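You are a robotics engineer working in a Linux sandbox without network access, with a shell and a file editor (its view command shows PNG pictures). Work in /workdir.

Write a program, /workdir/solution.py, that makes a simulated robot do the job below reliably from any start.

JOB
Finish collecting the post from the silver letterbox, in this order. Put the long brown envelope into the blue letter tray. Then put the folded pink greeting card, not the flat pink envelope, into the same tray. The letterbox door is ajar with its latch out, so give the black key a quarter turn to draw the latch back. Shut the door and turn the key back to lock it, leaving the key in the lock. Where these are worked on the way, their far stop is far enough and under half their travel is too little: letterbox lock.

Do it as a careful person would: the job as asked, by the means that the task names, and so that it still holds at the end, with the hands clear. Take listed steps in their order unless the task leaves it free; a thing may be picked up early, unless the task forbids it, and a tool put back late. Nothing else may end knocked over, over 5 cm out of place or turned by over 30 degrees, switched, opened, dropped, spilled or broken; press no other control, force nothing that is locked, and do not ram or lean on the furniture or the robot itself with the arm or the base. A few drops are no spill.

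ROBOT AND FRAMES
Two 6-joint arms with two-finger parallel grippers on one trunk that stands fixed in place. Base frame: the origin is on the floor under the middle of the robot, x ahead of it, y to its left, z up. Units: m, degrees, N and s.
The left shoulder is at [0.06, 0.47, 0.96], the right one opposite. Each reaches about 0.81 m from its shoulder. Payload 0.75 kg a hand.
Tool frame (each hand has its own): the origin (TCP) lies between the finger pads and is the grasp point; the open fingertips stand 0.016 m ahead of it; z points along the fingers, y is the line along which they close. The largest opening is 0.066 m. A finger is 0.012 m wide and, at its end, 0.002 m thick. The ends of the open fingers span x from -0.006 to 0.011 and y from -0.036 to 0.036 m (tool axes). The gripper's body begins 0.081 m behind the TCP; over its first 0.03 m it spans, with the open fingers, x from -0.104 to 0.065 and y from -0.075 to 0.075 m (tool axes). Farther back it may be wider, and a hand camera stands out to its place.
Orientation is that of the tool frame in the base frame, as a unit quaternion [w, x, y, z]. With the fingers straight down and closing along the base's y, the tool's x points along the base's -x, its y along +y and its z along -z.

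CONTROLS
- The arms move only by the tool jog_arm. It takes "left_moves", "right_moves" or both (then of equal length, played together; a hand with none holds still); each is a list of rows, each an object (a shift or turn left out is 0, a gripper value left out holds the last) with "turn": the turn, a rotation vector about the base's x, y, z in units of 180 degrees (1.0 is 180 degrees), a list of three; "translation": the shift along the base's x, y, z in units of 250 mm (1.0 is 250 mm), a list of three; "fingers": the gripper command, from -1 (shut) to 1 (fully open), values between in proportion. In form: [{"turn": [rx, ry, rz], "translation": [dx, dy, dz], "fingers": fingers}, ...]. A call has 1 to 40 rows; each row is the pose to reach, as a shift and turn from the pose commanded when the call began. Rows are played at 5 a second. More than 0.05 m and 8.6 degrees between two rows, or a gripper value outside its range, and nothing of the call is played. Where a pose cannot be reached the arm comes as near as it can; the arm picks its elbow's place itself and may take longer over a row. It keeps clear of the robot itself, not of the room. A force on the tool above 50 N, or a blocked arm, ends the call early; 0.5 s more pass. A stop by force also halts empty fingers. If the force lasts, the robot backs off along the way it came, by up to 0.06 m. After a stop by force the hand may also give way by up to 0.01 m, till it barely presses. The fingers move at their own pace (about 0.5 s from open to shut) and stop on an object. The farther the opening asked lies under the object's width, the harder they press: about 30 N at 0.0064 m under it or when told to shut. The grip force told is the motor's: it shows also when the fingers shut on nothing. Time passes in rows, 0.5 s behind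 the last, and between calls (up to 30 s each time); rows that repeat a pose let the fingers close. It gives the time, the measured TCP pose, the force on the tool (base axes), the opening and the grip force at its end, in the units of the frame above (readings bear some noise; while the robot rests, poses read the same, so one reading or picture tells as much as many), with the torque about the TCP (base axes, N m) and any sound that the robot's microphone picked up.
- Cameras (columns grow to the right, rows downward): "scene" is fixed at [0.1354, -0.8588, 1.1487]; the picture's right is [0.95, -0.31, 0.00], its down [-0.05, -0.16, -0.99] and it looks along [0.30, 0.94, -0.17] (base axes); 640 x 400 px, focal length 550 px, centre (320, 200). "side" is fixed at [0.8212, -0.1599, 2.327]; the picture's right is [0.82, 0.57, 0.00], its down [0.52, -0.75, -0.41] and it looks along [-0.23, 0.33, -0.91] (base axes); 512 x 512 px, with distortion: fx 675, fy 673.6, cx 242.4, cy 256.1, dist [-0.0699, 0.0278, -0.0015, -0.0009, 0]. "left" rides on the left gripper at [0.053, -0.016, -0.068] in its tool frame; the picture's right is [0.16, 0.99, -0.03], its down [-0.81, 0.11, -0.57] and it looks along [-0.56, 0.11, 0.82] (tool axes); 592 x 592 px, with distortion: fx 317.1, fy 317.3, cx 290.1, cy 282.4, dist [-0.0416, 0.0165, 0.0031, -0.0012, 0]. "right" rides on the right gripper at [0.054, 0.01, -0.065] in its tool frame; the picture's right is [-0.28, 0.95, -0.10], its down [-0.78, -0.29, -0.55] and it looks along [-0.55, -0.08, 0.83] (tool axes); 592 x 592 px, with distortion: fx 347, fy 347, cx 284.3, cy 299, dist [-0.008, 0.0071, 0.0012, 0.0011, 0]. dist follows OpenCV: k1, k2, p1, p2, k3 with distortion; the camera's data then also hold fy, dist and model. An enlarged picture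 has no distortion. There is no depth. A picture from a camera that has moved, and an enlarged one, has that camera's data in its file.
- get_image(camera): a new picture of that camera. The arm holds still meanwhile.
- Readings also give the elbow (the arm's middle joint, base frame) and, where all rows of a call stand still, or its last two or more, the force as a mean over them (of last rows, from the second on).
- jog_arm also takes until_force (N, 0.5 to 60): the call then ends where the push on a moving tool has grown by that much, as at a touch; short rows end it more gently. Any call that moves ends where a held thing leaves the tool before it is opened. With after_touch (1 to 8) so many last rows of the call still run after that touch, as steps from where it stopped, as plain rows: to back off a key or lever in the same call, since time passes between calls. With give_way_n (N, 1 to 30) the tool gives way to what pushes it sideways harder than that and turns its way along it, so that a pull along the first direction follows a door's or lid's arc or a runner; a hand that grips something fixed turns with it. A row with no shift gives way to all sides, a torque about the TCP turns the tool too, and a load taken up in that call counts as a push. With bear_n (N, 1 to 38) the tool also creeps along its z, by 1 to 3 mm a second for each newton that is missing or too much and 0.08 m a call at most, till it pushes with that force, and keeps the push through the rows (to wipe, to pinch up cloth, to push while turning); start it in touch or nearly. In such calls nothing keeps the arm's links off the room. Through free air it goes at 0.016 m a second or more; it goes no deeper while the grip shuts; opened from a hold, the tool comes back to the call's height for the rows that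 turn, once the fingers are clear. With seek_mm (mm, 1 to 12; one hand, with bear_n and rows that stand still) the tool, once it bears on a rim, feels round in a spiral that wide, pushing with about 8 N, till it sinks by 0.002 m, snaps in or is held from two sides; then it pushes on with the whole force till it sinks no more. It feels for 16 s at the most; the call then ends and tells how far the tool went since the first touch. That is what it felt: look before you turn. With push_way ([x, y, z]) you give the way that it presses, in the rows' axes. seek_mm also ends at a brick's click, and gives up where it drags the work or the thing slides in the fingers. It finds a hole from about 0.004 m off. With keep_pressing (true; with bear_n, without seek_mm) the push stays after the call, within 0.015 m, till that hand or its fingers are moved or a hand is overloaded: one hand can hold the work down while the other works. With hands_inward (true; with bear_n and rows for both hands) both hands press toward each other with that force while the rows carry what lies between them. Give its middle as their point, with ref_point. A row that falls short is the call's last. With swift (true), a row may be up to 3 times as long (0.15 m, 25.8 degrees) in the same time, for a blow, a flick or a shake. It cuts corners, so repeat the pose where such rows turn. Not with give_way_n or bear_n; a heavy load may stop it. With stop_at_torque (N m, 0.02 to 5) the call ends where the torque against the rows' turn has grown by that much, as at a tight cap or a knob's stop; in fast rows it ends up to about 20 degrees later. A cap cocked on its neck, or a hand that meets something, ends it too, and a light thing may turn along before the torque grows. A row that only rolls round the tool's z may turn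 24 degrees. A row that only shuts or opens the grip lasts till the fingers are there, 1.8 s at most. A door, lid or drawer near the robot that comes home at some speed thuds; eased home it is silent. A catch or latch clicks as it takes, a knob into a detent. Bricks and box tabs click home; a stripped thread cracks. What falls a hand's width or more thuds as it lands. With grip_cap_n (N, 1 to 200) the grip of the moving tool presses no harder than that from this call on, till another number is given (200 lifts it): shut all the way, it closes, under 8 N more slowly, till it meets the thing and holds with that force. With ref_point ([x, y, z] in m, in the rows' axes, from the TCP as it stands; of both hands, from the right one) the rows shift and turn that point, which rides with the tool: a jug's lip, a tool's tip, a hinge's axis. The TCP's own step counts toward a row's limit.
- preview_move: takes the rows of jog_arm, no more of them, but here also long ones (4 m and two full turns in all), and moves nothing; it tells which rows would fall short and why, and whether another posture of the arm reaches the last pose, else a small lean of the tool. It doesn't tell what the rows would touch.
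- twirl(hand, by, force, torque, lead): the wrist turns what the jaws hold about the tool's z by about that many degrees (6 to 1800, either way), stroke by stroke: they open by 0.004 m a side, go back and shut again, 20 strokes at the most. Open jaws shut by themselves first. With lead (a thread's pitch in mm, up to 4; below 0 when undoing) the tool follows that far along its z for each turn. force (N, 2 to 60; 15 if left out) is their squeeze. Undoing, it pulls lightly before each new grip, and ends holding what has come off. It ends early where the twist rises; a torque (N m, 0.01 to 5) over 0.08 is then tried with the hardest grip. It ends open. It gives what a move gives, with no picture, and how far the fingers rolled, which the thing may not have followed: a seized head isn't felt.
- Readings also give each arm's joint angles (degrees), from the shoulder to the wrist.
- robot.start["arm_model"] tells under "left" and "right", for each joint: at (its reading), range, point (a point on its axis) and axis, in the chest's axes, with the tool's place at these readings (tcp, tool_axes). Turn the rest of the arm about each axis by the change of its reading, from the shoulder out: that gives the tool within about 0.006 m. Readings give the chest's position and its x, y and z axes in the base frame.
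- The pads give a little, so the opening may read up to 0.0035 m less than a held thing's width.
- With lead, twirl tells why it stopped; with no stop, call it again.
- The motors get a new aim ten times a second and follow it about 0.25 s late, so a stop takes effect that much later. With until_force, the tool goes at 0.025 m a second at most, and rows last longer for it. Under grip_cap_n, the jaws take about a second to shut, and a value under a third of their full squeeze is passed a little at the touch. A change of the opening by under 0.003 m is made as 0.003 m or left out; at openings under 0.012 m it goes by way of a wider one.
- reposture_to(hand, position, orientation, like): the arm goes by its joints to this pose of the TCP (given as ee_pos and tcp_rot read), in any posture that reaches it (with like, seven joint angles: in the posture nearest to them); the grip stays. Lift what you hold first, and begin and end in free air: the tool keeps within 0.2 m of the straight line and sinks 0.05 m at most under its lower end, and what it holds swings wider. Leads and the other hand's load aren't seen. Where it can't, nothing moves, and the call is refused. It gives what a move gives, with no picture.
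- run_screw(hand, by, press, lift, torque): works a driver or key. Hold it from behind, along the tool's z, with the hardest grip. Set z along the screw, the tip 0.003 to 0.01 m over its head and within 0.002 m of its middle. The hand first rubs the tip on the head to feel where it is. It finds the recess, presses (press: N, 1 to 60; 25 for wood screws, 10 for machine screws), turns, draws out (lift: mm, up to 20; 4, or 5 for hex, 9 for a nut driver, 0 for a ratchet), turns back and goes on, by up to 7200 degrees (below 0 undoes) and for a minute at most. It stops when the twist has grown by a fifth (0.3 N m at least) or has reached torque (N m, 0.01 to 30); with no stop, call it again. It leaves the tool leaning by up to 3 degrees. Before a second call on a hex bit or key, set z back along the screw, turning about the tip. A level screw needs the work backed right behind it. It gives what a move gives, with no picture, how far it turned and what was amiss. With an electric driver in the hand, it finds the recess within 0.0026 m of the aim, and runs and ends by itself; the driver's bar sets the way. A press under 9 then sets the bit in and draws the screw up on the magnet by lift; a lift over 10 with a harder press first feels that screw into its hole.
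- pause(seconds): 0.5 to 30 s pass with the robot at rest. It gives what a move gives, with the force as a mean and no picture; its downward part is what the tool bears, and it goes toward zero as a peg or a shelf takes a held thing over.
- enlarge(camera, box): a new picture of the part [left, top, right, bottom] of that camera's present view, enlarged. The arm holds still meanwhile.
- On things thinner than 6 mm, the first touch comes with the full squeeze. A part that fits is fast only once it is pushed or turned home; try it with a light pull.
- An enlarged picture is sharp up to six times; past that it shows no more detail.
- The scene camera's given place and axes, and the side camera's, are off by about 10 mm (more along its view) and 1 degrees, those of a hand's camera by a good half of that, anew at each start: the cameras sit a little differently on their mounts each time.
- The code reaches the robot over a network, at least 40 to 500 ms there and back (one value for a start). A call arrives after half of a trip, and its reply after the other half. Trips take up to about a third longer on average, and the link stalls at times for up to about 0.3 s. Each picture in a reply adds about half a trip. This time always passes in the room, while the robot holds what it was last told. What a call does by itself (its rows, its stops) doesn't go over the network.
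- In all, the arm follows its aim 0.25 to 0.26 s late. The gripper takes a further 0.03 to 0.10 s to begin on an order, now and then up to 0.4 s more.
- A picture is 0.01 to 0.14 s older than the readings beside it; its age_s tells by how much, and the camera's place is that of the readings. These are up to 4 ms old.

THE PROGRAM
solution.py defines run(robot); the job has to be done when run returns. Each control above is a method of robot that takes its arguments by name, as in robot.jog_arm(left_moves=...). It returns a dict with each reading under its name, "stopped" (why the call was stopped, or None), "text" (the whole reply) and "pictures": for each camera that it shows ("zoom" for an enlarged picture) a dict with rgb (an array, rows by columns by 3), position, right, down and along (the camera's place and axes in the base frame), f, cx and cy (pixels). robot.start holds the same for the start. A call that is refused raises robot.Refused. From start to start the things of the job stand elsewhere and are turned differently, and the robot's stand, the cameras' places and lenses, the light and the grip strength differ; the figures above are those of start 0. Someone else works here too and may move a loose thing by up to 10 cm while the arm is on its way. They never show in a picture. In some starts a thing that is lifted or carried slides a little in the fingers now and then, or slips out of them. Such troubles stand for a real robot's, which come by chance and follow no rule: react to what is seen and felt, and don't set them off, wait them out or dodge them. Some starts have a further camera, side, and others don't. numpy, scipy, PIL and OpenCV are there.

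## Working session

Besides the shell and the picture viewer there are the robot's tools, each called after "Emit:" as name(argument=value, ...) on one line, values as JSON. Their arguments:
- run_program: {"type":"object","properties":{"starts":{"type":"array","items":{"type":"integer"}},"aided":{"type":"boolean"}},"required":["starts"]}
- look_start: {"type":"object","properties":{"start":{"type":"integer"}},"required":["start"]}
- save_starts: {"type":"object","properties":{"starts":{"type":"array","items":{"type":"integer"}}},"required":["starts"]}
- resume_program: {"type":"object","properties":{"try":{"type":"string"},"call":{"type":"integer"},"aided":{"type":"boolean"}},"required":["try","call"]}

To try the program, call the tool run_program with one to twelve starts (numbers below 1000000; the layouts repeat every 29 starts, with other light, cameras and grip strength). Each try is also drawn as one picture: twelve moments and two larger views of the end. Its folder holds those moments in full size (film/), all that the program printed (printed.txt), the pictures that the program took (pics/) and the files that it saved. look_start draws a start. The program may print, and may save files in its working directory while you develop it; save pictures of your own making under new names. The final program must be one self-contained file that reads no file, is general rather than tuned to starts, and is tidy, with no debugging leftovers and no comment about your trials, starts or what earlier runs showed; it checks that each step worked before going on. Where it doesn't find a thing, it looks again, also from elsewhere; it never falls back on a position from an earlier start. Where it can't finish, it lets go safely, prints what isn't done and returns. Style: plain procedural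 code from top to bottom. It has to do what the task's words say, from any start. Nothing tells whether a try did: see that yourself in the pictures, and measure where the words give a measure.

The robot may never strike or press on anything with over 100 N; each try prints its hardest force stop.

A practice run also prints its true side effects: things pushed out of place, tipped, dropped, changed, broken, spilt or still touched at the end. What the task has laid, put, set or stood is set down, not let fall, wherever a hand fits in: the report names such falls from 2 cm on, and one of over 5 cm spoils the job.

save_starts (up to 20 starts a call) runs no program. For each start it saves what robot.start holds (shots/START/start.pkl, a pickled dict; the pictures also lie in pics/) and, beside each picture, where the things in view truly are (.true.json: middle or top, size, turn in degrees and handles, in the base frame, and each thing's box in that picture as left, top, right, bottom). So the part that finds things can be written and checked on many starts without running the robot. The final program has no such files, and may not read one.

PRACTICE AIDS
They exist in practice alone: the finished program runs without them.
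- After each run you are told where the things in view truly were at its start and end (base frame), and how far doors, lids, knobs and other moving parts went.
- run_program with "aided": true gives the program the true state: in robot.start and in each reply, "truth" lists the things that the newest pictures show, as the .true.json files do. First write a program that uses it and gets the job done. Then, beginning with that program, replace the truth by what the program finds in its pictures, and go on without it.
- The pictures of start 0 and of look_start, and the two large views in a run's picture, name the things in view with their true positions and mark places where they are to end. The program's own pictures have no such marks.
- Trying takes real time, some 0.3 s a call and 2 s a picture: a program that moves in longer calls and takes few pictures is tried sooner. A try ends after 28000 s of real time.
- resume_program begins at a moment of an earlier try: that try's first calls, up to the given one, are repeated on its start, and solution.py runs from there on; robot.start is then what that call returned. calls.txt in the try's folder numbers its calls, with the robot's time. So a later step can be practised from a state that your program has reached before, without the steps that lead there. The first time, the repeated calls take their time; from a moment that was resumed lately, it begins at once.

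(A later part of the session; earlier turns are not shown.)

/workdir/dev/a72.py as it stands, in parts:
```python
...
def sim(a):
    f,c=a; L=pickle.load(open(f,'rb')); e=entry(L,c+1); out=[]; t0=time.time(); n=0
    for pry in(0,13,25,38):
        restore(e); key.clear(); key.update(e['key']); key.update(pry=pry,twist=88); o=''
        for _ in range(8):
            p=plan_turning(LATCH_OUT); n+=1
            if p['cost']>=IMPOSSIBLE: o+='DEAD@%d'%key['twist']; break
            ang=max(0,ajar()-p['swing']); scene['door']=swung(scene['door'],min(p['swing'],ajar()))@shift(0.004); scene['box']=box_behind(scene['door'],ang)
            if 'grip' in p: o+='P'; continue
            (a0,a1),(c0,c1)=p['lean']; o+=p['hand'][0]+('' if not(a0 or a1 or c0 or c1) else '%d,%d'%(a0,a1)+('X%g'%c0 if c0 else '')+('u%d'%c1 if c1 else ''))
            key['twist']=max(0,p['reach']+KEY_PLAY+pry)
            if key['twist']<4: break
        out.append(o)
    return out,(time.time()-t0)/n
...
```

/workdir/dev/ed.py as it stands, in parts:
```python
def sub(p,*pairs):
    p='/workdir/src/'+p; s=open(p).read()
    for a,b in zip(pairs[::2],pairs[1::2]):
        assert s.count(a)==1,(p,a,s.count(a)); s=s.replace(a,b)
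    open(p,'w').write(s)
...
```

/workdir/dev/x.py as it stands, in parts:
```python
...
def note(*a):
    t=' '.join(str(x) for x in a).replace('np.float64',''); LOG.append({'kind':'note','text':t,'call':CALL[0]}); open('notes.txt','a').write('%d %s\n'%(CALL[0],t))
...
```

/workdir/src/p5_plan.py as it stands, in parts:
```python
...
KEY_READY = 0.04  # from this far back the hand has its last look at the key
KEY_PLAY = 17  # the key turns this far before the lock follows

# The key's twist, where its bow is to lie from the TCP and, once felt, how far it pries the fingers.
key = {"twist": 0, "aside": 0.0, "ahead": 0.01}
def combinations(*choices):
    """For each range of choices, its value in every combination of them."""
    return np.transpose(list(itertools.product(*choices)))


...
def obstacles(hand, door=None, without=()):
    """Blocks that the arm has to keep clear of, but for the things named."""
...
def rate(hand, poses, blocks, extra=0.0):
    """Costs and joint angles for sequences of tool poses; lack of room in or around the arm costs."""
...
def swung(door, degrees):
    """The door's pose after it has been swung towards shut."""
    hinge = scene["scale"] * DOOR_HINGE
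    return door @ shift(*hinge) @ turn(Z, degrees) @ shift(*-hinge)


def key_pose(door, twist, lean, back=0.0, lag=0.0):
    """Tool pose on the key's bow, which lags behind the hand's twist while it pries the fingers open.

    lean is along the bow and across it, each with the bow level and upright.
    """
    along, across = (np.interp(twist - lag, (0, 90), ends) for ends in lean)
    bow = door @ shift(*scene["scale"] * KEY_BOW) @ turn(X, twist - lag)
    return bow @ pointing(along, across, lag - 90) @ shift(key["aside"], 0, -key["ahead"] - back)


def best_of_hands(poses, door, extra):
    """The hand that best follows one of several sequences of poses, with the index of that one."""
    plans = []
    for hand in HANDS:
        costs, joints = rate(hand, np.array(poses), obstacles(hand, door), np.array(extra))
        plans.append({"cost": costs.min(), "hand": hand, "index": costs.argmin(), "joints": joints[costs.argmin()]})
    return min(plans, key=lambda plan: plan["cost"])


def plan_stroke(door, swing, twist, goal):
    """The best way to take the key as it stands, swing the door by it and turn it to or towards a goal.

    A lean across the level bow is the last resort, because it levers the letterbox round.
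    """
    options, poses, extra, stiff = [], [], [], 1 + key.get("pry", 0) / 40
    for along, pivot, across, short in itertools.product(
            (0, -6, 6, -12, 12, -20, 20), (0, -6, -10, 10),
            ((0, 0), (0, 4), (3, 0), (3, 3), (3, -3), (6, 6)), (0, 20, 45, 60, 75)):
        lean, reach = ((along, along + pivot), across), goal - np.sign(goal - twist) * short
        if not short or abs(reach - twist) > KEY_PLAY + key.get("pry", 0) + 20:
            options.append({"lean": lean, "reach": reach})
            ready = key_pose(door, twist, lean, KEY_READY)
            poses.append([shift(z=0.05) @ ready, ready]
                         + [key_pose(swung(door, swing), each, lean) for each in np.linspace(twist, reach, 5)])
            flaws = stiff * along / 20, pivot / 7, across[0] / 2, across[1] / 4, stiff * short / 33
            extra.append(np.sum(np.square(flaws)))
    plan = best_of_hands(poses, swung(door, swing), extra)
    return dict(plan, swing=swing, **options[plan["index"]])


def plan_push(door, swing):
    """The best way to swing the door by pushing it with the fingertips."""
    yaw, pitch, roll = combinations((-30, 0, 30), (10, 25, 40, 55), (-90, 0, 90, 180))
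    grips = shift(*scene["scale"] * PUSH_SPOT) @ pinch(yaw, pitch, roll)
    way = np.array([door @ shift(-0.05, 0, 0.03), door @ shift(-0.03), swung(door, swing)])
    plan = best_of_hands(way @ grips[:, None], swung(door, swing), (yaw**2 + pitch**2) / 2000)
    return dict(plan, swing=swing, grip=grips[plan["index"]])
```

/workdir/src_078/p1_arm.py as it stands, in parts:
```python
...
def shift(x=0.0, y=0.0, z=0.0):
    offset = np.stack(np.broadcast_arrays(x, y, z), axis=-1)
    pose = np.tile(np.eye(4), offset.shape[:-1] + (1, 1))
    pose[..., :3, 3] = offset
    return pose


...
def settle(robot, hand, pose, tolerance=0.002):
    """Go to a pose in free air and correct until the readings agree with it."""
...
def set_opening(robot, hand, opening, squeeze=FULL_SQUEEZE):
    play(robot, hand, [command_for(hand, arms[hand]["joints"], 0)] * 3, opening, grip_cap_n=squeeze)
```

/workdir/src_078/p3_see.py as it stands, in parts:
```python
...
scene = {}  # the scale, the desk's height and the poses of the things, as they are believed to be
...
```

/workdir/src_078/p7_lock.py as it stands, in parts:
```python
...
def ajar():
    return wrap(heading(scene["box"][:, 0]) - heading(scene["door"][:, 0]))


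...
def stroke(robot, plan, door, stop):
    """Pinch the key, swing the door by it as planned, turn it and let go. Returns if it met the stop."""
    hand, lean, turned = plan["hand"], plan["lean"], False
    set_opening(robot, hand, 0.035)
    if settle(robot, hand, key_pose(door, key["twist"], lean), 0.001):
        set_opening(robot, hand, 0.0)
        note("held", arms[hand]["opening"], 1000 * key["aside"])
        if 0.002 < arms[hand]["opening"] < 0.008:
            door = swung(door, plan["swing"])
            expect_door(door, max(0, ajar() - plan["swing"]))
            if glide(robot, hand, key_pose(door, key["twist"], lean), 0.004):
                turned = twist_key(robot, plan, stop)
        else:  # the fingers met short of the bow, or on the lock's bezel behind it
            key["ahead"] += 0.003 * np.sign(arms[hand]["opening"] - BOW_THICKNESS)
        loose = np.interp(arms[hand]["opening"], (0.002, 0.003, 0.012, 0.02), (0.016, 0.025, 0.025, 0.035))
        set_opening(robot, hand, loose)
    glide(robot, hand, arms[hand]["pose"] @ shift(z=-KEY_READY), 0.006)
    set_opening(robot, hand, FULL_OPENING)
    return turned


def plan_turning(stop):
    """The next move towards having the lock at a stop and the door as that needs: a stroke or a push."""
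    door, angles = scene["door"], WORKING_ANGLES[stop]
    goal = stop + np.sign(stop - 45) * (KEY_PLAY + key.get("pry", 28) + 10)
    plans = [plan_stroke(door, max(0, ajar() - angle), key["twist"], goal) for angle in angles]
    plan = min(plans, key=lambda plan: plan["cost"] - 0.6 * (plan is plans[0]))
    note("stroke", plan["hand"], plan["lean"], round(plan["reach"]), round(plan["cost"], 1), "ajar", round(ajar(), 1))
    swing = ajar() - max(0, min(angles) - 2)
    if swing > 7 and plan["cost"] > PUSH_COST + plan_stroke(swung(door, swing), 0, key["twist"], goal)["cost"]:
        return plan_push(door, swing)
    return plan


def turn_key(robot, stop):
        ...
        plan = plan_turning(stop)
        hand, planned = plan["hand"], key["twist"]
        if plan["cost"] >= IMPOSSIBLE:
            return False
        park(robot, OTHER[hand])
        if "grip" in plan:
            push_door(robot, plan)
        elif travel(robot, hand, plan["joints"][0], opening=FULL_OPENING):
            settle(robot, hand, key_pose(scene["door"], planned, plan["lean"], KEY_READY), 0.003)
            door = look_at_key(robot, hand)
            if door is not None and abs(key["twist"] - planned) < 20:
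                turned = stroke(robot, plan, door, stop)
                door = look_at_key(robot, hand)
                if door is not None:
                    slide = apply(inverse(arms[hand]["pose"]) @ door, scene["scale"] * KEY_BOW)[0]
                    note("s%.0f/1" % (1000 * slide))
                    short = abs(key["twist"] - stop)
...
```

```bash
cd /workdir && cat dev/a69.py; cat dev/g.py
```

```text
# door turn per stroke beyond what was planned, by lean
import glob,re,sys,collections,numpy as np
S=[]
for f in sorted(glob.glob('/workdir/runs/0*_start*/notes.txt')):
    d=f.split('/')[-2]; run,i=d[:3],int(d.split('start')[-1])
    if run<sys.argv[1] or run in('065','068'): continue
    cur=None
    for l in open(f):
        m=re.match(r'(\d+) stroke (\w+) (\(.*\)) (-?\d+) ([\d.]+) ajar (\S+)',l)
        if m: plan=m
        m=re.match(r'\d+ KEY (-?\d+)',l)
        if m: k=int(m[1])
        if re.match(r'\d+ held',l): cur=dict(run=run,i=i,lean=eval(plan[3]),reach=int(plan[4]),cost=float(plan[5]),k=k,w=0,call=l.split()[0])
        m=re.match(r'\d+ t-?\d+ w([\d.]+)',l)
        if m and cur: cur['w']=max(cur['w'],float(m[1]))
        m=re.match(r'\d+ door ([\d.]+) (\[.*\])',l)
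        if m and cur and float(m[1])>.63: cur['yaw']=eval(m[2])[5]; S.append(cur); cur=None
G=collections.defaultdict(list)
for s in S: G[(s['reach']<s['k'],s['lean'][1])].append(s)
for k,g in sorted(G.items()):
    y=[s['yaw'] for s in g]
    print('lock' if k[0] else 'open',k[1],len(g),np.percentile(y,[0,10,50,90,100]).round().tolist(),[(s['i']%29,s['yaw']) for s in g] if len(g)<25 else '')
for s in S:
    if abs(s['yaw'])>=7: print(s['run'],s['i'],s['i']%29,s['call'],s['lean'],s['k'],s['reach'],s['w'],s['yaw'])
# anomaly digest: python3 dev/g.py RUN [starts]
from lib import *
import re
for d in sorted(glob.glob(f'/workdir/runs/{sys.argv[1]}_start*'),key=lambda d:int(d.split('start')[-1])):
    i=int(d.split('start')[-1])
    if sys.argv[2:] and str(i) not in sys.argv[2:]: continue
    L=load(sys.argv[1],i); o=''; last={}; p=p0=None; st=0
    for e in L:
        c=e['call']
        if e['kind']=='note':
            t=e['text']
            if t.startswith('pick'): o+=' %d%s%s'%(c,t[5].upper(),t.split()[-3][0])
            elif t.startswith('held'): o+=' %dK'%c
            elif t.startswith('push'): o+=' %dP'%c
            elif t.startswith('STOP'): o+=' %dSTOP(%s)'%(c,'slip' if 'left the tool' in t else t[20:70])
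            elif t.startswith('ASTRAY'): o+=' %dA'%c
            elif t.startswith('REFUSED'): o+=' %dREF'%c
            elif t.startswith('look '): o+=' %d?%s'%(c,t[5]) if not t.startswith('look tray') else ''
            elif t.startswith('chi') and int(t[3:])>25: o+=' %d%s'%(c,t)
            elif t.startswith('mount') and float(t.split()[1])<.85: o+=' '+t
            elif t.startswith('door') and float(t.split()[1])<.63: o+='d'
            elif t.startswith('BOX') and 'DNone' not in t and abs(float(t.split()[1])-float(re.search(r'D([-\d.]+)',t)[1]))>2.5: o+=' %d%s'%(c,t)
            elif t.startswith('KEY') and 'LNone' not in t and abs(float(t.split()[1])-float(re.search(r'L([-\d.]+)',t)[1]))>11: o+=' %d%s'%(c,t)
            elif t.startswith('END') and 'None' not in t[:9] or t.startswith('Trace'): o+=' '+t[-200:]
            continue
        for n,T in e['truth'].items():
            if n in('brown envelope','greeting card','black key') or 'letterbox' in n: continue
            if n in last and np.linalg.norm(np.subtract(T['centre'],last[n]))>0.006: o+=' %d<%s %.0f>'%(c,n,1000*np.linalg.norm(np.subtract(T['centre'],last[n])))
            last[n]=T['centre']
        if 'letterbox lock' in e['truth'] and 'letterbox door' in e['truth']:
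            K=e['all']['letterbox lock']; D=e['all']['letterbox door']; y=heading(K['axis'])+D['now']
            p=np.array(D['pivot'])-turn(Z,y)[:3,:3]@BOX_HINGE,y; p0=p0 or p
    print('%d/%d'%(i,i%29),o,'| box %.0fmm %+.0f'%(1000*np.linalg.norm(p[0]-p0[0]),p[1]-p0[1]) if p else '',' '.join(L[-1]['text'].split()[-2:]) if L[-1]['kind']=='note' else '')
```

```bash
cd /workdir && python3 - <<'E'
import re
s=open('src/p5_plan.py').read()
a=s.index('def plan_stroke'); b=s.index('def plan_push')
s=s[:a]+'''def plan_stroke(door, swing, twist, goal):
    """The best way to take the key as it stands, swing the door by it and turn it to or towards a goal.

    Short of room, the hand leans, leads the key by its play or stops short. A lean across the level
    bow costs most, because it levers the letterbox round.
    """
    way, pry = np.sign(goal - twist), key.get("pry", 0)
    options = combinations((0, -6, 6, -12, 12, -20, 20), (0, -10, 10), range(len(CROSS_LEANS)), (0, 12),
                           (0, 20, 32, 45, 60, 75))
    worthwhile = (options[-1] == 0) | (abs(goal - twist) - options[-1] > KEY_PLAY + pry + 20)
    along, pivot, across, lead, short = options[:, worthwhile]
    lean, reach = np.array([(along, along + pivot), CROSS_LEANS[across].T]), goal - way * short
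    twists = np.linspace(twist + way * lead, reach, 5)
    ready = key_pose(door, twists[0], lean, KEY_READY)
    poses = np.stack([shift(z=0.05) @ ready, ready, *key_pose(swung(door, swing), twists, lean)], axis=1)
    stiff = 1 + pry / 40
    flaws = stiff * along / 20, pivot / 7, lean[1, 0] / 2, lean[1, 1] / 4, lead / 12, stiff * short / 33
    plan = best_of_hands(poses, swung(door, swing), np.sum(np.square(flaws), axis=0))
    best = plan["index"]
    return dict(plan, swing=swing, lean=lean[..., best], lead=way * lead[best], reach=reach[best])


'''+s[b:]
s=s.replace('''    along, across = (np.interp(twist - lag, (0, 90), ends) for ends in lean)
''','''    along, across = (level + np.clip((twist - lag) / 90, 0, 1) * (upright - level) for level, upright in lean)
''')
s=s.replace('''KEY_PLAY = 17  # the key turns this far before the lock follows
''','''KEY_PLAY = 17  # the key turns this far before the lock follows
CROSS_LEANS = np.array([(0, 0), (0, 4), (3, 0), (3, 3), (3, -3), (6, 6), (10, 10)])  # as key_pose takes them
''')
s=s.replace('rate(hand, np.array(poses), obstacles(hand, door), np.array(extra))','rate(hand, poses, obstacles(hand, door), extra)')
open('src/p5_plan.py','w').write(s)
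import sys; sys.path.insert(0,'dev')
from ed import sub
sub('p7_lock.py','''    set_opening(robot, hand, 0.035)
    if settle(robot, hand, key_pose(door, key["twist"], lean), 0.001):''','''    key["twist"] += plan["lead"]  # as the closing fingers will turn it
    set_opening(robot, hand, 0.035)
    if settle(robot, hand, key_pose(door, key["twist"], lean), 0.001):''',
'key_pose(scene["door"], planned, plan["lean"], KEY_READY)','key_pose(scene["door"], planned + plan["lead"], plan["lean"], KEY_READY)',
'note("stroke", plan["hand"], plan["lean"], round(plan["reach"]), round(plan["cost"], 1), "ajar", round(ajar(), 1))',
'note("stroke", plan["hand"], tuple(map(tuple, plan["lean"].tolist())), round(plan["reach"]), round(plan["cost"], 1), "ajar", round(ajar(), 1), "lead", plan["lead"])')
s=open('dev/a72.py').read()
s=s.replace("+('u%d'%c1 if c1 else ''))","+('u%d'%c1 if c1 else ''))+('>' if p['lead'] else '')+' '").replace("r'X|u|DEAD|2\\d'","r'X|u|DEAD|2\\d|>'")
open('dev/a72.py','w').write(s)
E
sh dev/b.sh && time python3 dev/a72.py | grep -v '^stroke'
```

```text
5 r6,-4u4  | r6,-4u4  | r6,-4u4  | r6,-4u4 
7 l-20,-20> r20,20X6u6>  | l-20,-20> r12,12X10u10>  | l-20,-20X3u-3 r12,12X10u10> r20,20X3>  | l-20,-20X3u-3 DEAD@50
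8 r-6,-6  | r0,0u4  | r0,0u4  | r0,0u4 
12 Pr0,0X3u3  | Pr6,-4u4  | Pr6,-4u4  | Pr6,-4u4 
14 l-12,-12 r20,20  | l-12,-12 r20,20>  | l-12,-12X3 r12,12>  | Pl-12,-12X3 r12,12X6u6> r20,20 
19 r6,-4u4  | r6,-4u4  | r6,-4u4  | r6,-4u4 
29 s/plan 0.97
real	0m32.221s
user	1m1.059s
sys	0m2.236s
```

```bash
cd /workdir && python3 dev/a69.py 055
```

```text
open (0, 0) 127 [-3.0, -1.0, 0.0, 1.0, 8.0] 
open (3, 0) 1 [0.0, 0.0, 0.0, 0.0, 0.0] [(6, 0)]
open (3, 3) 2 [3.0, 3.0, 3.0, 3.0, 3.0] [(15, 3), (28, 3)]
lock (0, 0) 123 [-2.0, 0.0, 1.0, 3.0, 8.0] 
lock (3, -3) 6 [0.0, 2.0, 3.0, 4.0, 5.0] [(4, 0), (7, 3), (7, 3), (7, 3), (7, 3), (7, 5)]
lock (3, 0) 9 [-1.0, -0.0, 1.0, 11.0, 21.0] [(7, -1), (19, 8), (7, 1), (7, 0), (5, 21), (7, 1), (19, 4), (5, 4), (7, 1)]
lock (3, 3) 5 [2.0, 3.0, 6.0, 24.0, 32.0] [(19, 5), (5, 6), (12, 12), (19, 2), (12, 32)]
059 5050 4 113 ((-20, -20), (0, 0)) 90 -12 4.7 8
060 5065 19 91 ((0, -10), (3, 0)) 90 -32 5.0 8
061 5058 12 132 ((0, 0), (3, 3)) 90 -16 4.8 12
063 6008 5 105 ((0, -10), (3, 0)) 90 -23 7.4 21
077 6060 28 110 ((12, 12), (0, 0)) 3 125 9.1 8
079 6073 12 129 ((0, 0), (3, 3)) 84 -17 6.4 32
```

```bash
cd /workdir && python3 - <<'E'
import sys; sys.path.insert(0,'dev')
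from ed import sub
sub('p5_plan.py','(0, -10, 10), range(len(CROSS_LEANS)), (0, 12),\n                           (0, 20, 32, 45, 60, 75))','(0, -6, 6, -10, 10), range(len(CROSS_LEANS)),\n                           (0, 12), (0, 20, 32, 45, 60, 75))',
'CROSS_LEANS = np.array([(0, 0), (0, 4), (3, 0), (3, 3), (3, -3), (6, 6), (10, 10)])  # as key_pose takes them','CROSS_LEANS = np.array([(0, 0), (0, 4), (0, -4), (3, 0), (3, 3), (3, -3), (6, 6), (10, 10)])  # see key_pose')
E
sh dev/b.sh && time python3 dev/a72.py | grep -v '^stroke'
```

```text
5 r6,-4u4  | r6,-4u4  | r6,-4u4  | r6,-4u4 
7 l-20,-26 r20,20X6u6>  | l-20,-26 r12,12X10u10>  | l-20,-20X3u-3 r12,12X10u10> r20,20X3>  | l-20,-20X3u-3 DEAD@50
12 Pr6,0u4  | Pr6,0u4  | Pr6,0u4  | Pr6,0u4 
14 l-12,-12 r20,20  | l-12,-12 r20,20>  | l-12,-12X3 r12,12>  | Pl-12,-12X3 r12,12X6u6> r20,20 
19 r6,-4u4  | r6,-4u4  | r6,-4u4  | r6,-4u4 
29 s/plan 1.84
real	1m0.450s
user	1m55.626s
sys	0m3.661s
```

Emit:
run_program(starts=[6073,6008,5058,5065,6068,5050,6075,6051], aided=true)

```text
start 6073: the program ran to its end; ended at 347 s after 158 calls; force stops 0; side effects: none; picture: runs/080_start6073/film.png
truly, at the start (base frame, m): brown envelope middle [0.62, 0.008, 0.933], turned -96.0 degrees; in tray middle [0.55, 0.315, 0.693], turned -94.0 degrees; greeting card middle [0.499, -0.248, 0.732], turned 95.0 degrees; letterbox lock middle [0.509, -0.059, 0.795], turned to 0.0 degrees (shut 0.0, open 90.0); letterbox door middle [0.535, -0.003, 0.79], turned to 25.0 degrees (shut 0.0, open 112.0); black key middle [0.5, -0.045, 0.795], turned -31.0 degrees
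truly, at the end (base frame, m): brown envelope middle [0.596, 0.315, 0.667], turned -4.0 degrees; in tray middle [0.55, 0.315, 0.693], turned -94.0 degrees; greeting card middle [0.556, 0.304, 0.694], turned 82.0 degrees; letterbox lock middle [0.582, -0.067, 0.795], turned to 0.1 degrees (shut 0.0, open 90.0); letterbox door middle [0.571, -0.006, 0.79], turned to 0.1 degrees (shut 0.0, open 112.0)
truly, parts that move: letterbox lock turns from 0 (shut) to 90 (open) degrees: 0 at the start, 0 to 90 on the way, 0.1 at the end; letterbox door turns from 0 (shut) to 112 (open) degrees: 25 at the start, -0 to 25 on the way, 0.1 at the end; letter scale tare button slides from 0 (shut) to 2 (open) mm: -0 at the start, -0 to -0 on the way, -0 at the end

start 6008: the program ran to its end; ended at 283 s after 139 calls; force stops 0; side effects: none; picture: runs/080_start6008/film.png
truly, at the start (base frame, m): brown envelope middle [0.66, 0.051, 0.965], turned -87.0 degrees; in tray middle [0.394, 0.347, 0.715], turned -154.0 degrees; greeting card middle [0.489, -0.204, 0.755], turned 130.0 degrees; letterbox lock middle [0.556, -0.035, 0.821], turned to 0.0 degrees (shut 0.0, open 90.0); letterbox door middle [0.574, 0.027, 0.816], turned to 25.0 degrees (shut 0.0, open 112.0); black key middle [0.545, -0.023, 0.821], turned -22.0 degrees
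truly, at the end (base frame, m): brown envelope middle [0.401, 0.35, 0.688], turned -79.0 degrees; in tray middle [0.394, 0.348, 0.715], turned -154.0 degrees; greeting card middle [0.382, 0.324, 0.716], turned 9.0 degrees; letterbox lock middle [0.628, -0.038, 0.821], turned to 0.1 degrees (shut 0.0, open 90.0); letterbox door middle [0.605, 0.022, 0.816], turned to 0.2 degrees (shut 0.0, open 112.0)
truly, parts that move: letterbox lock turns from 0 (shut) to 90 (open) degrees: 0 at the start, 0 to 90 on the way, 0.1 at the end; letterbox door turns from 0 (shut) to 112 (open) degrees: 25 at the start, -0 to 25 on the way, 0.2 at the end

start 5058: the program ran to its end; ended at 301 s after 151 calls; force stops 0; side effects: none; picture: runs/080_start5058/film.png
truly, at the start (base frame, m): brown envelope middle [0.62, 0.007, 0.933], turned -96.0 degrees; in tray middle [0.55, 0.315, 0.693], turned -94.0 degrees; greeting card middle [0.499, -0.248, 0.732], turned 95.0 degrees; letterbox lock middle [0.509, -0.059, 0.795], turned to 0.0 degrees (shut 0.0, open 90.0); letterbox door middle [0.535, -0.003, 0.79], turned to 25.0 degrees (shut 0.0, open 112.0); black key middle [0.5, -0.045, 0.795], turned -31.0 degrees; letterbox middle [0.609, -0.018, 0.798], turned -96.0 degrees
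truly, at the end (base frame, m): brown envelope middle [0.596, 0.316, 0.667], turned -3.0 degrees; in tray middle [0.55, 0.315, 0.693], turned -94.0 degrees; greeting card middle [0.56, 0.304, 0.694], turned 82.0 degrees; letterbox lock middle [0.58, -0.074, 0.795], turned to 0.1 degrees (shut 0.0, open 90.0); letterbox door middle [0.573, -0.013, 0.79], turned to 0.2 degrees (shut 0.0, open 112.0)
truly, parts that move: letterbox lock turns from 0 (shut) to 90 (open) degrees: 0 at the start, 0 to 90 on the way, 0.1 at the end; letterbox door turns from 0 (shut) to 112 (open) degrees: 25 at the start, -0 to 25 on the way, 0.2 at the end; letter scale tare button slides from 0 (shut) to 2 (open) mm: -0 at the start, -0 to -0 on the way, -0 at the end

start 5065: the program ran to its end; ended at 245 s after 119 calls; force stops 0; side effects: none; picture: runs/080_start5065/film.png
truly, at the start (base frame, m): brown envelope middle [0.631, 0.071, 0.963], turned -86.0 degrees; in tray middle [0.522, 0.376, 0.713], turned -86.0 degrees; greeting card middle [0.408, -0.135, 0.753], turned 83.0 degrees; letterbox lock middle [0.529, -0.018, 0.819], turned to 0.0 degrees (shut 0.0, open 90.0); letterbox door middle [0.545, 0.045, 0.814], turned to 25.0 degrees (shut 0.0, open 112.0); black key middle [0.517, -0.005, 0.819], turned -21.0 degrees
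truly, at the end (base frame, m): brown envelope middle [0.57, 0.378, 0.686], turned 4.0 degrees; in tray middle [0.523, 0.376, 0.713], turned -86.0 degrees; greeting card middle [0.53, 0.354, 0.713], turned -172.0 degrees; letterbox lock middle [0.603, -0.026, 0.819], turned to 0.0 degrees (shut 0.0, open 90.0); letterbox door middle [0.584, 0.036, 0.814], turned to -0.0 degrees (shut 0.0, open 112.0)
truly, parts that move: letterbox lock turns from 0 (shut) to 90 (open) degrees: 0 at the start, 0 to 90 on the way, 0 at the end; letterbox door turns from 0 (shut) to 112 (open) degrees: 25 at the start, -0 to 25 on the way, -0 at the end

start 6068: the program ran to its end; ended at 328 s after 150 calls; force stops 0; side effects: none; picture: runs/080_start6068/film.png
truly, at the start (base frame, m): brown envelope middle [0.617, 0.094, 0.929], turned -85.0 degrees; in tray middle [0.424, 0.383, 0.69], turned -68.0 degrees; greeting card middle [0.399, -0.038, 0.728], turned -110.0 degrees; letterbox lock middle [0.521, 0.008, 0.792], turned to 0.0 degrees (shut 0.0, open 90.0); letterbox door middle [0.536, 0.068, 0.787], turned to 25.0 degrees (shut 0.0, open 112.0); black key middle [0.51, 0.019, 0.791], turned -20.0 degrees
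truly, at the end (base frame, m): brown envelope middle [0.444, 0.386, 0.664], turned 23.0 degrees; in tray middle [0.425, 0.383, 0.69], turned -68.0 degrees; greeting card middle [0.484, 0.366, 0.691], turned 84.0 degrees; letterbox lock middle [0.597, 0.013, 0.792], turned to 0.1 degrees (shut 0.0, open 90.0); letterbox door middle [0.576, 0.071, 0.787], turned to 0.0 degrees (shut 0.0, open 112.0)
truly, parts that move: letterbox lock turns from 0 (shut) to 90 (open) degrees: 0 at the start, 0 to 90 on the way, 0.1 at the end; letterbox door turns from 0 (shut) to 112 (open) degrees: 25 at the start, -0 to 25 on the way, 0 at the end

start 5050: the program ran to its end; ended at 360 s after 158 calls; force stops 0; side effects: none; picture: runs/080_start5050/film.png
truly, at the start (base frame, m): brown envelope middle [0.651, 0.073, 0.984], turned -88.0 degrees; in tray middle [0.555, 0.415, 0.731], turned 137.0 degrees; greeting card middle [0.47, -0.213, 0.772], turned 74.0 degrees; letterbox lock middle [0.544, -0.013, 0.838], turned to 0.0 degrees (shut 0.0, open 90.0); letterbox door middle [0.563, 0.05, 0.833], turned to 25.0 degrees (shut 0.0, open 112.0); black key middle [0.533, 0.001, 0.838], turned -23.0 degrees; letterbox middle [0.642, 0.044, 0.842], turned -88.0 degrees
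truly, at the end (base frame, m): brown envelope middle [0.59, 0.408, 0.704], turned 52.0 degrees; in tray middle [0.555, 0.415, 0.731], turned 137.0 degrees; greeting card middle [0.603, 0.414, 0.731], turned -124.0 degrees; letterbox lock middle [0.624, -0.014, 0.838], turned to 0.1 degrees (shut 0.0, open 90.0); letterbox door middle [0.603, 0.047, 0.833], turned to 0.2 degrees (shut 0.0, open 112.0)
truly, parts that move: letterbox lock turns from 0 (shut) to 90 (open) degrees: 0 at the start, 0 to 90 on the way, 0.1 at the end; letterbox door turns from 0 (shut) to 112 (open) degrees: 25 at the start, 0 to 25 on the way, 0.2 at the end

start 6075: the program ran to its end; ended at 309 s after 143 calls; force stops 0; side effects: none; picture: runs/080_start6075/film.png
truly, at the start (base frame, m): brown envelope middle [0.622, 0.107, 0.967], turned -85.0 degrees; in tray middle [0.454, 0.379, 0.716], turned -21.0 degrees; greeting card middle [0.312, -0.049, 0.756], turned -119.0 degrees; letterbox lock middle [0.521, 0.016, 0.822], turned to 0.0 degrees (shut 0.0, open 90.0); letterbox door middle [0.537, 0.079, 0.817], turned to 25.0 degrees (shut 0.0, open 112.0); black key middle [0.51, 0.028, 0.822], turned -20.0 degrees; letterbox middle [0.615, 0.078, 0.825], turned -85.0 degrees
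truly, at the end (base frame, m): brown envelope middle [0.464, 0.427, 0.689], turned 70.0 degrees; in tray middle [0.455, 0.379, 0.716], turned -21.0 degrees; greeting card middle [0.453, 0.391, 0.716], turned -16.0 degrees; letterbox lock middle [0.596, 0.013, 0.822], turned to 0.0 degrees (shut 0.0, open 90.0); letterbox door middle [0.579, 0.075, 0.817], turned to 0.2 degrees (shut 0.0, open 112.0)
truly, parts that move: letterbox lock turns from 0 (shut) to 90 (open) degrees: 0 at the start, 0 to 90 on the way, 0 at the end; letterbox door turns from 0 (shut) to 112 (open) degrees: 25 at the start, -0 to 25 on the way, 0.2 at the end

start 6051: the program ran to its end; ended at 290 s after 124 calls; force stops 0; side effects: none; picture: runs/080_start6051/film.png
truly, at the start (base frame, m): brown envelope middle [0.631, 0.071, 0.963], turned -86.0 degrees; in tray middle [0.523, 0.375, 0.713], turned -86.0 degrees; greeting card middle [0.408, -0.135, 0.753], turned 83.0 degrees; letterbox lock middle [0.529, -0.018, 0.819], turned to 0.0 degrees (shut 0.0, open 90.0); letterbox door middle [0.545, 0.044, 0.814], turned to 25.0 degrees (shut 0.0, open 112.0); black key middle [0.517, -0.006, 0.819], turned -21.0 degrees; letterbox middle [0.623, 0.043, 0.822], turned -86.0 degrees
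truly, at the end (base frame, m): brown envelope middle [0.571, 0.378, 0.686], turned 4.0 degrees; in tray middle [0.523, 0.375, 0.713], turned -86.0 degrees; greeting card middle [0.54, 0.367, 0.713], turned -103.0 degrees; letterbox lock middle [0.603, -0.023, 0.819], turned to 0.0 degrees (shut 0.0, open 90.0); letterbox door middle [0.587, 0.04, 0.814], turned to 0.2 degrees (shut 0.0, open 112.0)
truly, parts that move: letterbox lock turns from 0 (shut) to 90 (open) degrees: 0 at the start, 0 to 90 on the way, 0 at the end; letterbox door turns from 0 (shut) to 112 (open) degrees: 25 at the start, -0 to 25 on the way, 0.2 at the end
```

```bash
cd /workdir; python3 dev/a69.py 080; python3 dev/g.py 080; for s in 6068 5050 6008; do echo == $s; grep -E 'stroke|push| t-?[0-9]+ w|KEY|END|held' runs/080_start$s/notes.txt | cut -c1-130 | tail -22; done
```

```text
open (0, 0) 8 [-2.0, -1.0, -1.0, 0.0, 1.0] [(4, -1), (12, -1), (19, 0), (5, -1), (19, -2), (7, 1), (12, -1), (14, 0)]
lock (0, 0) 5 [-1.0, -1.0, 3.0, 9.0, 11.0] [(4, 11), (4, -1), (7, 5), (14, 3), (14, 0)]
lock (0, 4) 5 [3.0, 4.0, 6.0, 10.0, 11.0] [(12, 5), (19, 6), (5, 11), (19, 3), (12, 8)]
lock (3, 3) 1 [1.0, 1.0, 1.0, 1.0, 1.0] [(7, 1)]
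080 5050 4 112 ((-20, -20), (0, 0)) 90 -12 4.7 11
080 6008 5 123 ((6, -4), (0, 4)) 90 -43 7.7 11
080 6073 12 138 ((6, 0), (0, 4)) 87 -37 5.9 8
5050/4  16El 39Cl 83K 96A 112K 142K | box 14mm +11 -2,0 t2
5058/12  16El 39Cr 64Cl 99K 116P 131K | box 8mm +6 -3,-1 t2
5065/19  16El 39Cl 72K 99K | box 3mm +7 -4,0 t2
6008/5  16El 38Cr 65Cl 99K 123K | box 12mm +12 -2,0 t2
6051/19  16El 39Cl 74K 105K | box 7mm +4 -4,0 t2
6068/7  16El 32chi33 39Cl 80K 110K 134K | box 15mm +8 -2,-1 t2
6073/12  16El 39Cr 64Cl 107K 124P 138K | box 15mm +10 -3,-1 t2
6075/14  16El 39Cl 75K 98K 127K | box 7mm +5 -2,0 t2
== 6068
80 held 0.0041 0.0
82 t52 w4.1 L33.5 D15.1
83 t72 w4.1 L53.9 D15.1
84 t92 w4.1 L73.9 D15.1
85 t112 w4.3 L90.0 D14.3
91 KEY 90 14 L90.0 D13.9
91 stroke left ((-20, -26), (0, 0)) 18 5.4 ajar 16.0 lead -12.0
97 stroke left ((-20, -26), (0, 0)) 5 3.6 ajar 13.5 lead -0.0
104 KEY 90 14 L90.0 D13.9
110 held 0.0041 0.0
112 t38 w4.1 L56.1 D-0.0
113 t18 w4.1 L36.2 D-0.0
114 t5 w4.1 L23.0 D0.2
120 KEY 21 12 L22.5 D0.1
120 stroke right ((20, 20), (3, 3)) -27 5.8 ajar 1.2 lead -12.0
125 stroke right ((20, 20), (3, 3)) -27 5.8 ajar 0.0 lead -12.0
130 KEY 21 18 L22.5 D0.1
134 held 0.0041 0.0
136 t-22 w4.8 L-0.0 D-0.0
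146 KEY 3 15 L0.0 D0.0
146 stroke right ((20, 20), (0, 0)) -27 2.8 ajar 0.2 lead -12.0
150 END None L0.1 D0.0 -2,-1 t2
== 5050
86 t72 w4.7 L49.3 D15.1
87 t92 w4.7 L69.0 D15.0
88 t112 w4.7 L89.4 D15.0
89 t117 w5.3 L90.0 D14.9
95 KEY 87 16 L90.0 D14.9
95 stroke left ((-20, -20), (0, 0)) 0 4.4 ajar 16.5 lead -12.0
102 stroke left ((-20, -20), (0, 0)) -12 2.7 ajar 15.0 lead -0.0
109 KEY 90 16 L90.0 D14.9
112 held 0.0043 0.0
114 t38 w4.7 L62.9 D0.0
115 t18 w4.7 L42.4 D-0.0 T1
116 t-2 w4.7 L21.9 D-0.0
117 t-12 w4.7 L11.5 D0.0
127 KEY 9 13 L11.0 D0.2
127 stroke right ((6, 6), (0, 0)) -32 0.5 ajar 0.1 lead -0.0
132 stroke right ((6, 6), (0, 0)) -32 0.4 ajar 1.0 lead -0.0
136 KEY 15 13 L11.0 D0.2
142 held 0.0043 0.0
144 t-27 w5.3 L-0.0 D0.0
154 KEY 3 13 L0.0 D0.2
154 stroke right ((6, 6), (0, 0)) -32 0.4 ajar 0.0 lead -0.0
158 END None L0.1 D0.2 -2,0 t2
== 6008
88 stroke left ((0, 0), (0, 0)) 145 1.0 ajar 25.0 lead 0
91 stroke left ((0, 0), (0, 0)) 145 0.9 ajar 25.5 lead 0
95 KEY 0 18 L0.0 D25.0
99 held 0.0042 0.0
101 t52 w6.2 L17.8 D13.6 T2
102 t128 w7.0 L90.0 D14.4
108 KEY 90 15 L90.0 D13.8
108 stroke right ((6, -4), (0, 4)) -43 4.1 ajar 14.6 lead -0.0
113 stroke right ((6, -4), (0, 4)) -43 4.2 ajar 14.0 lead -0.0
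118 KEY 90 16 L90.0 D13.8
123 held 0.0043 0.0
125 t-38 w7.7 L-0.0 D0.2
135 KEY 3 12 L0.0 D0.2
135 stroke right ((0, 0), (0, 0)) -43 0.5 ajar 0.2 lead -0.0
139 END None L0.1 D0.2 -2,0 t2
```

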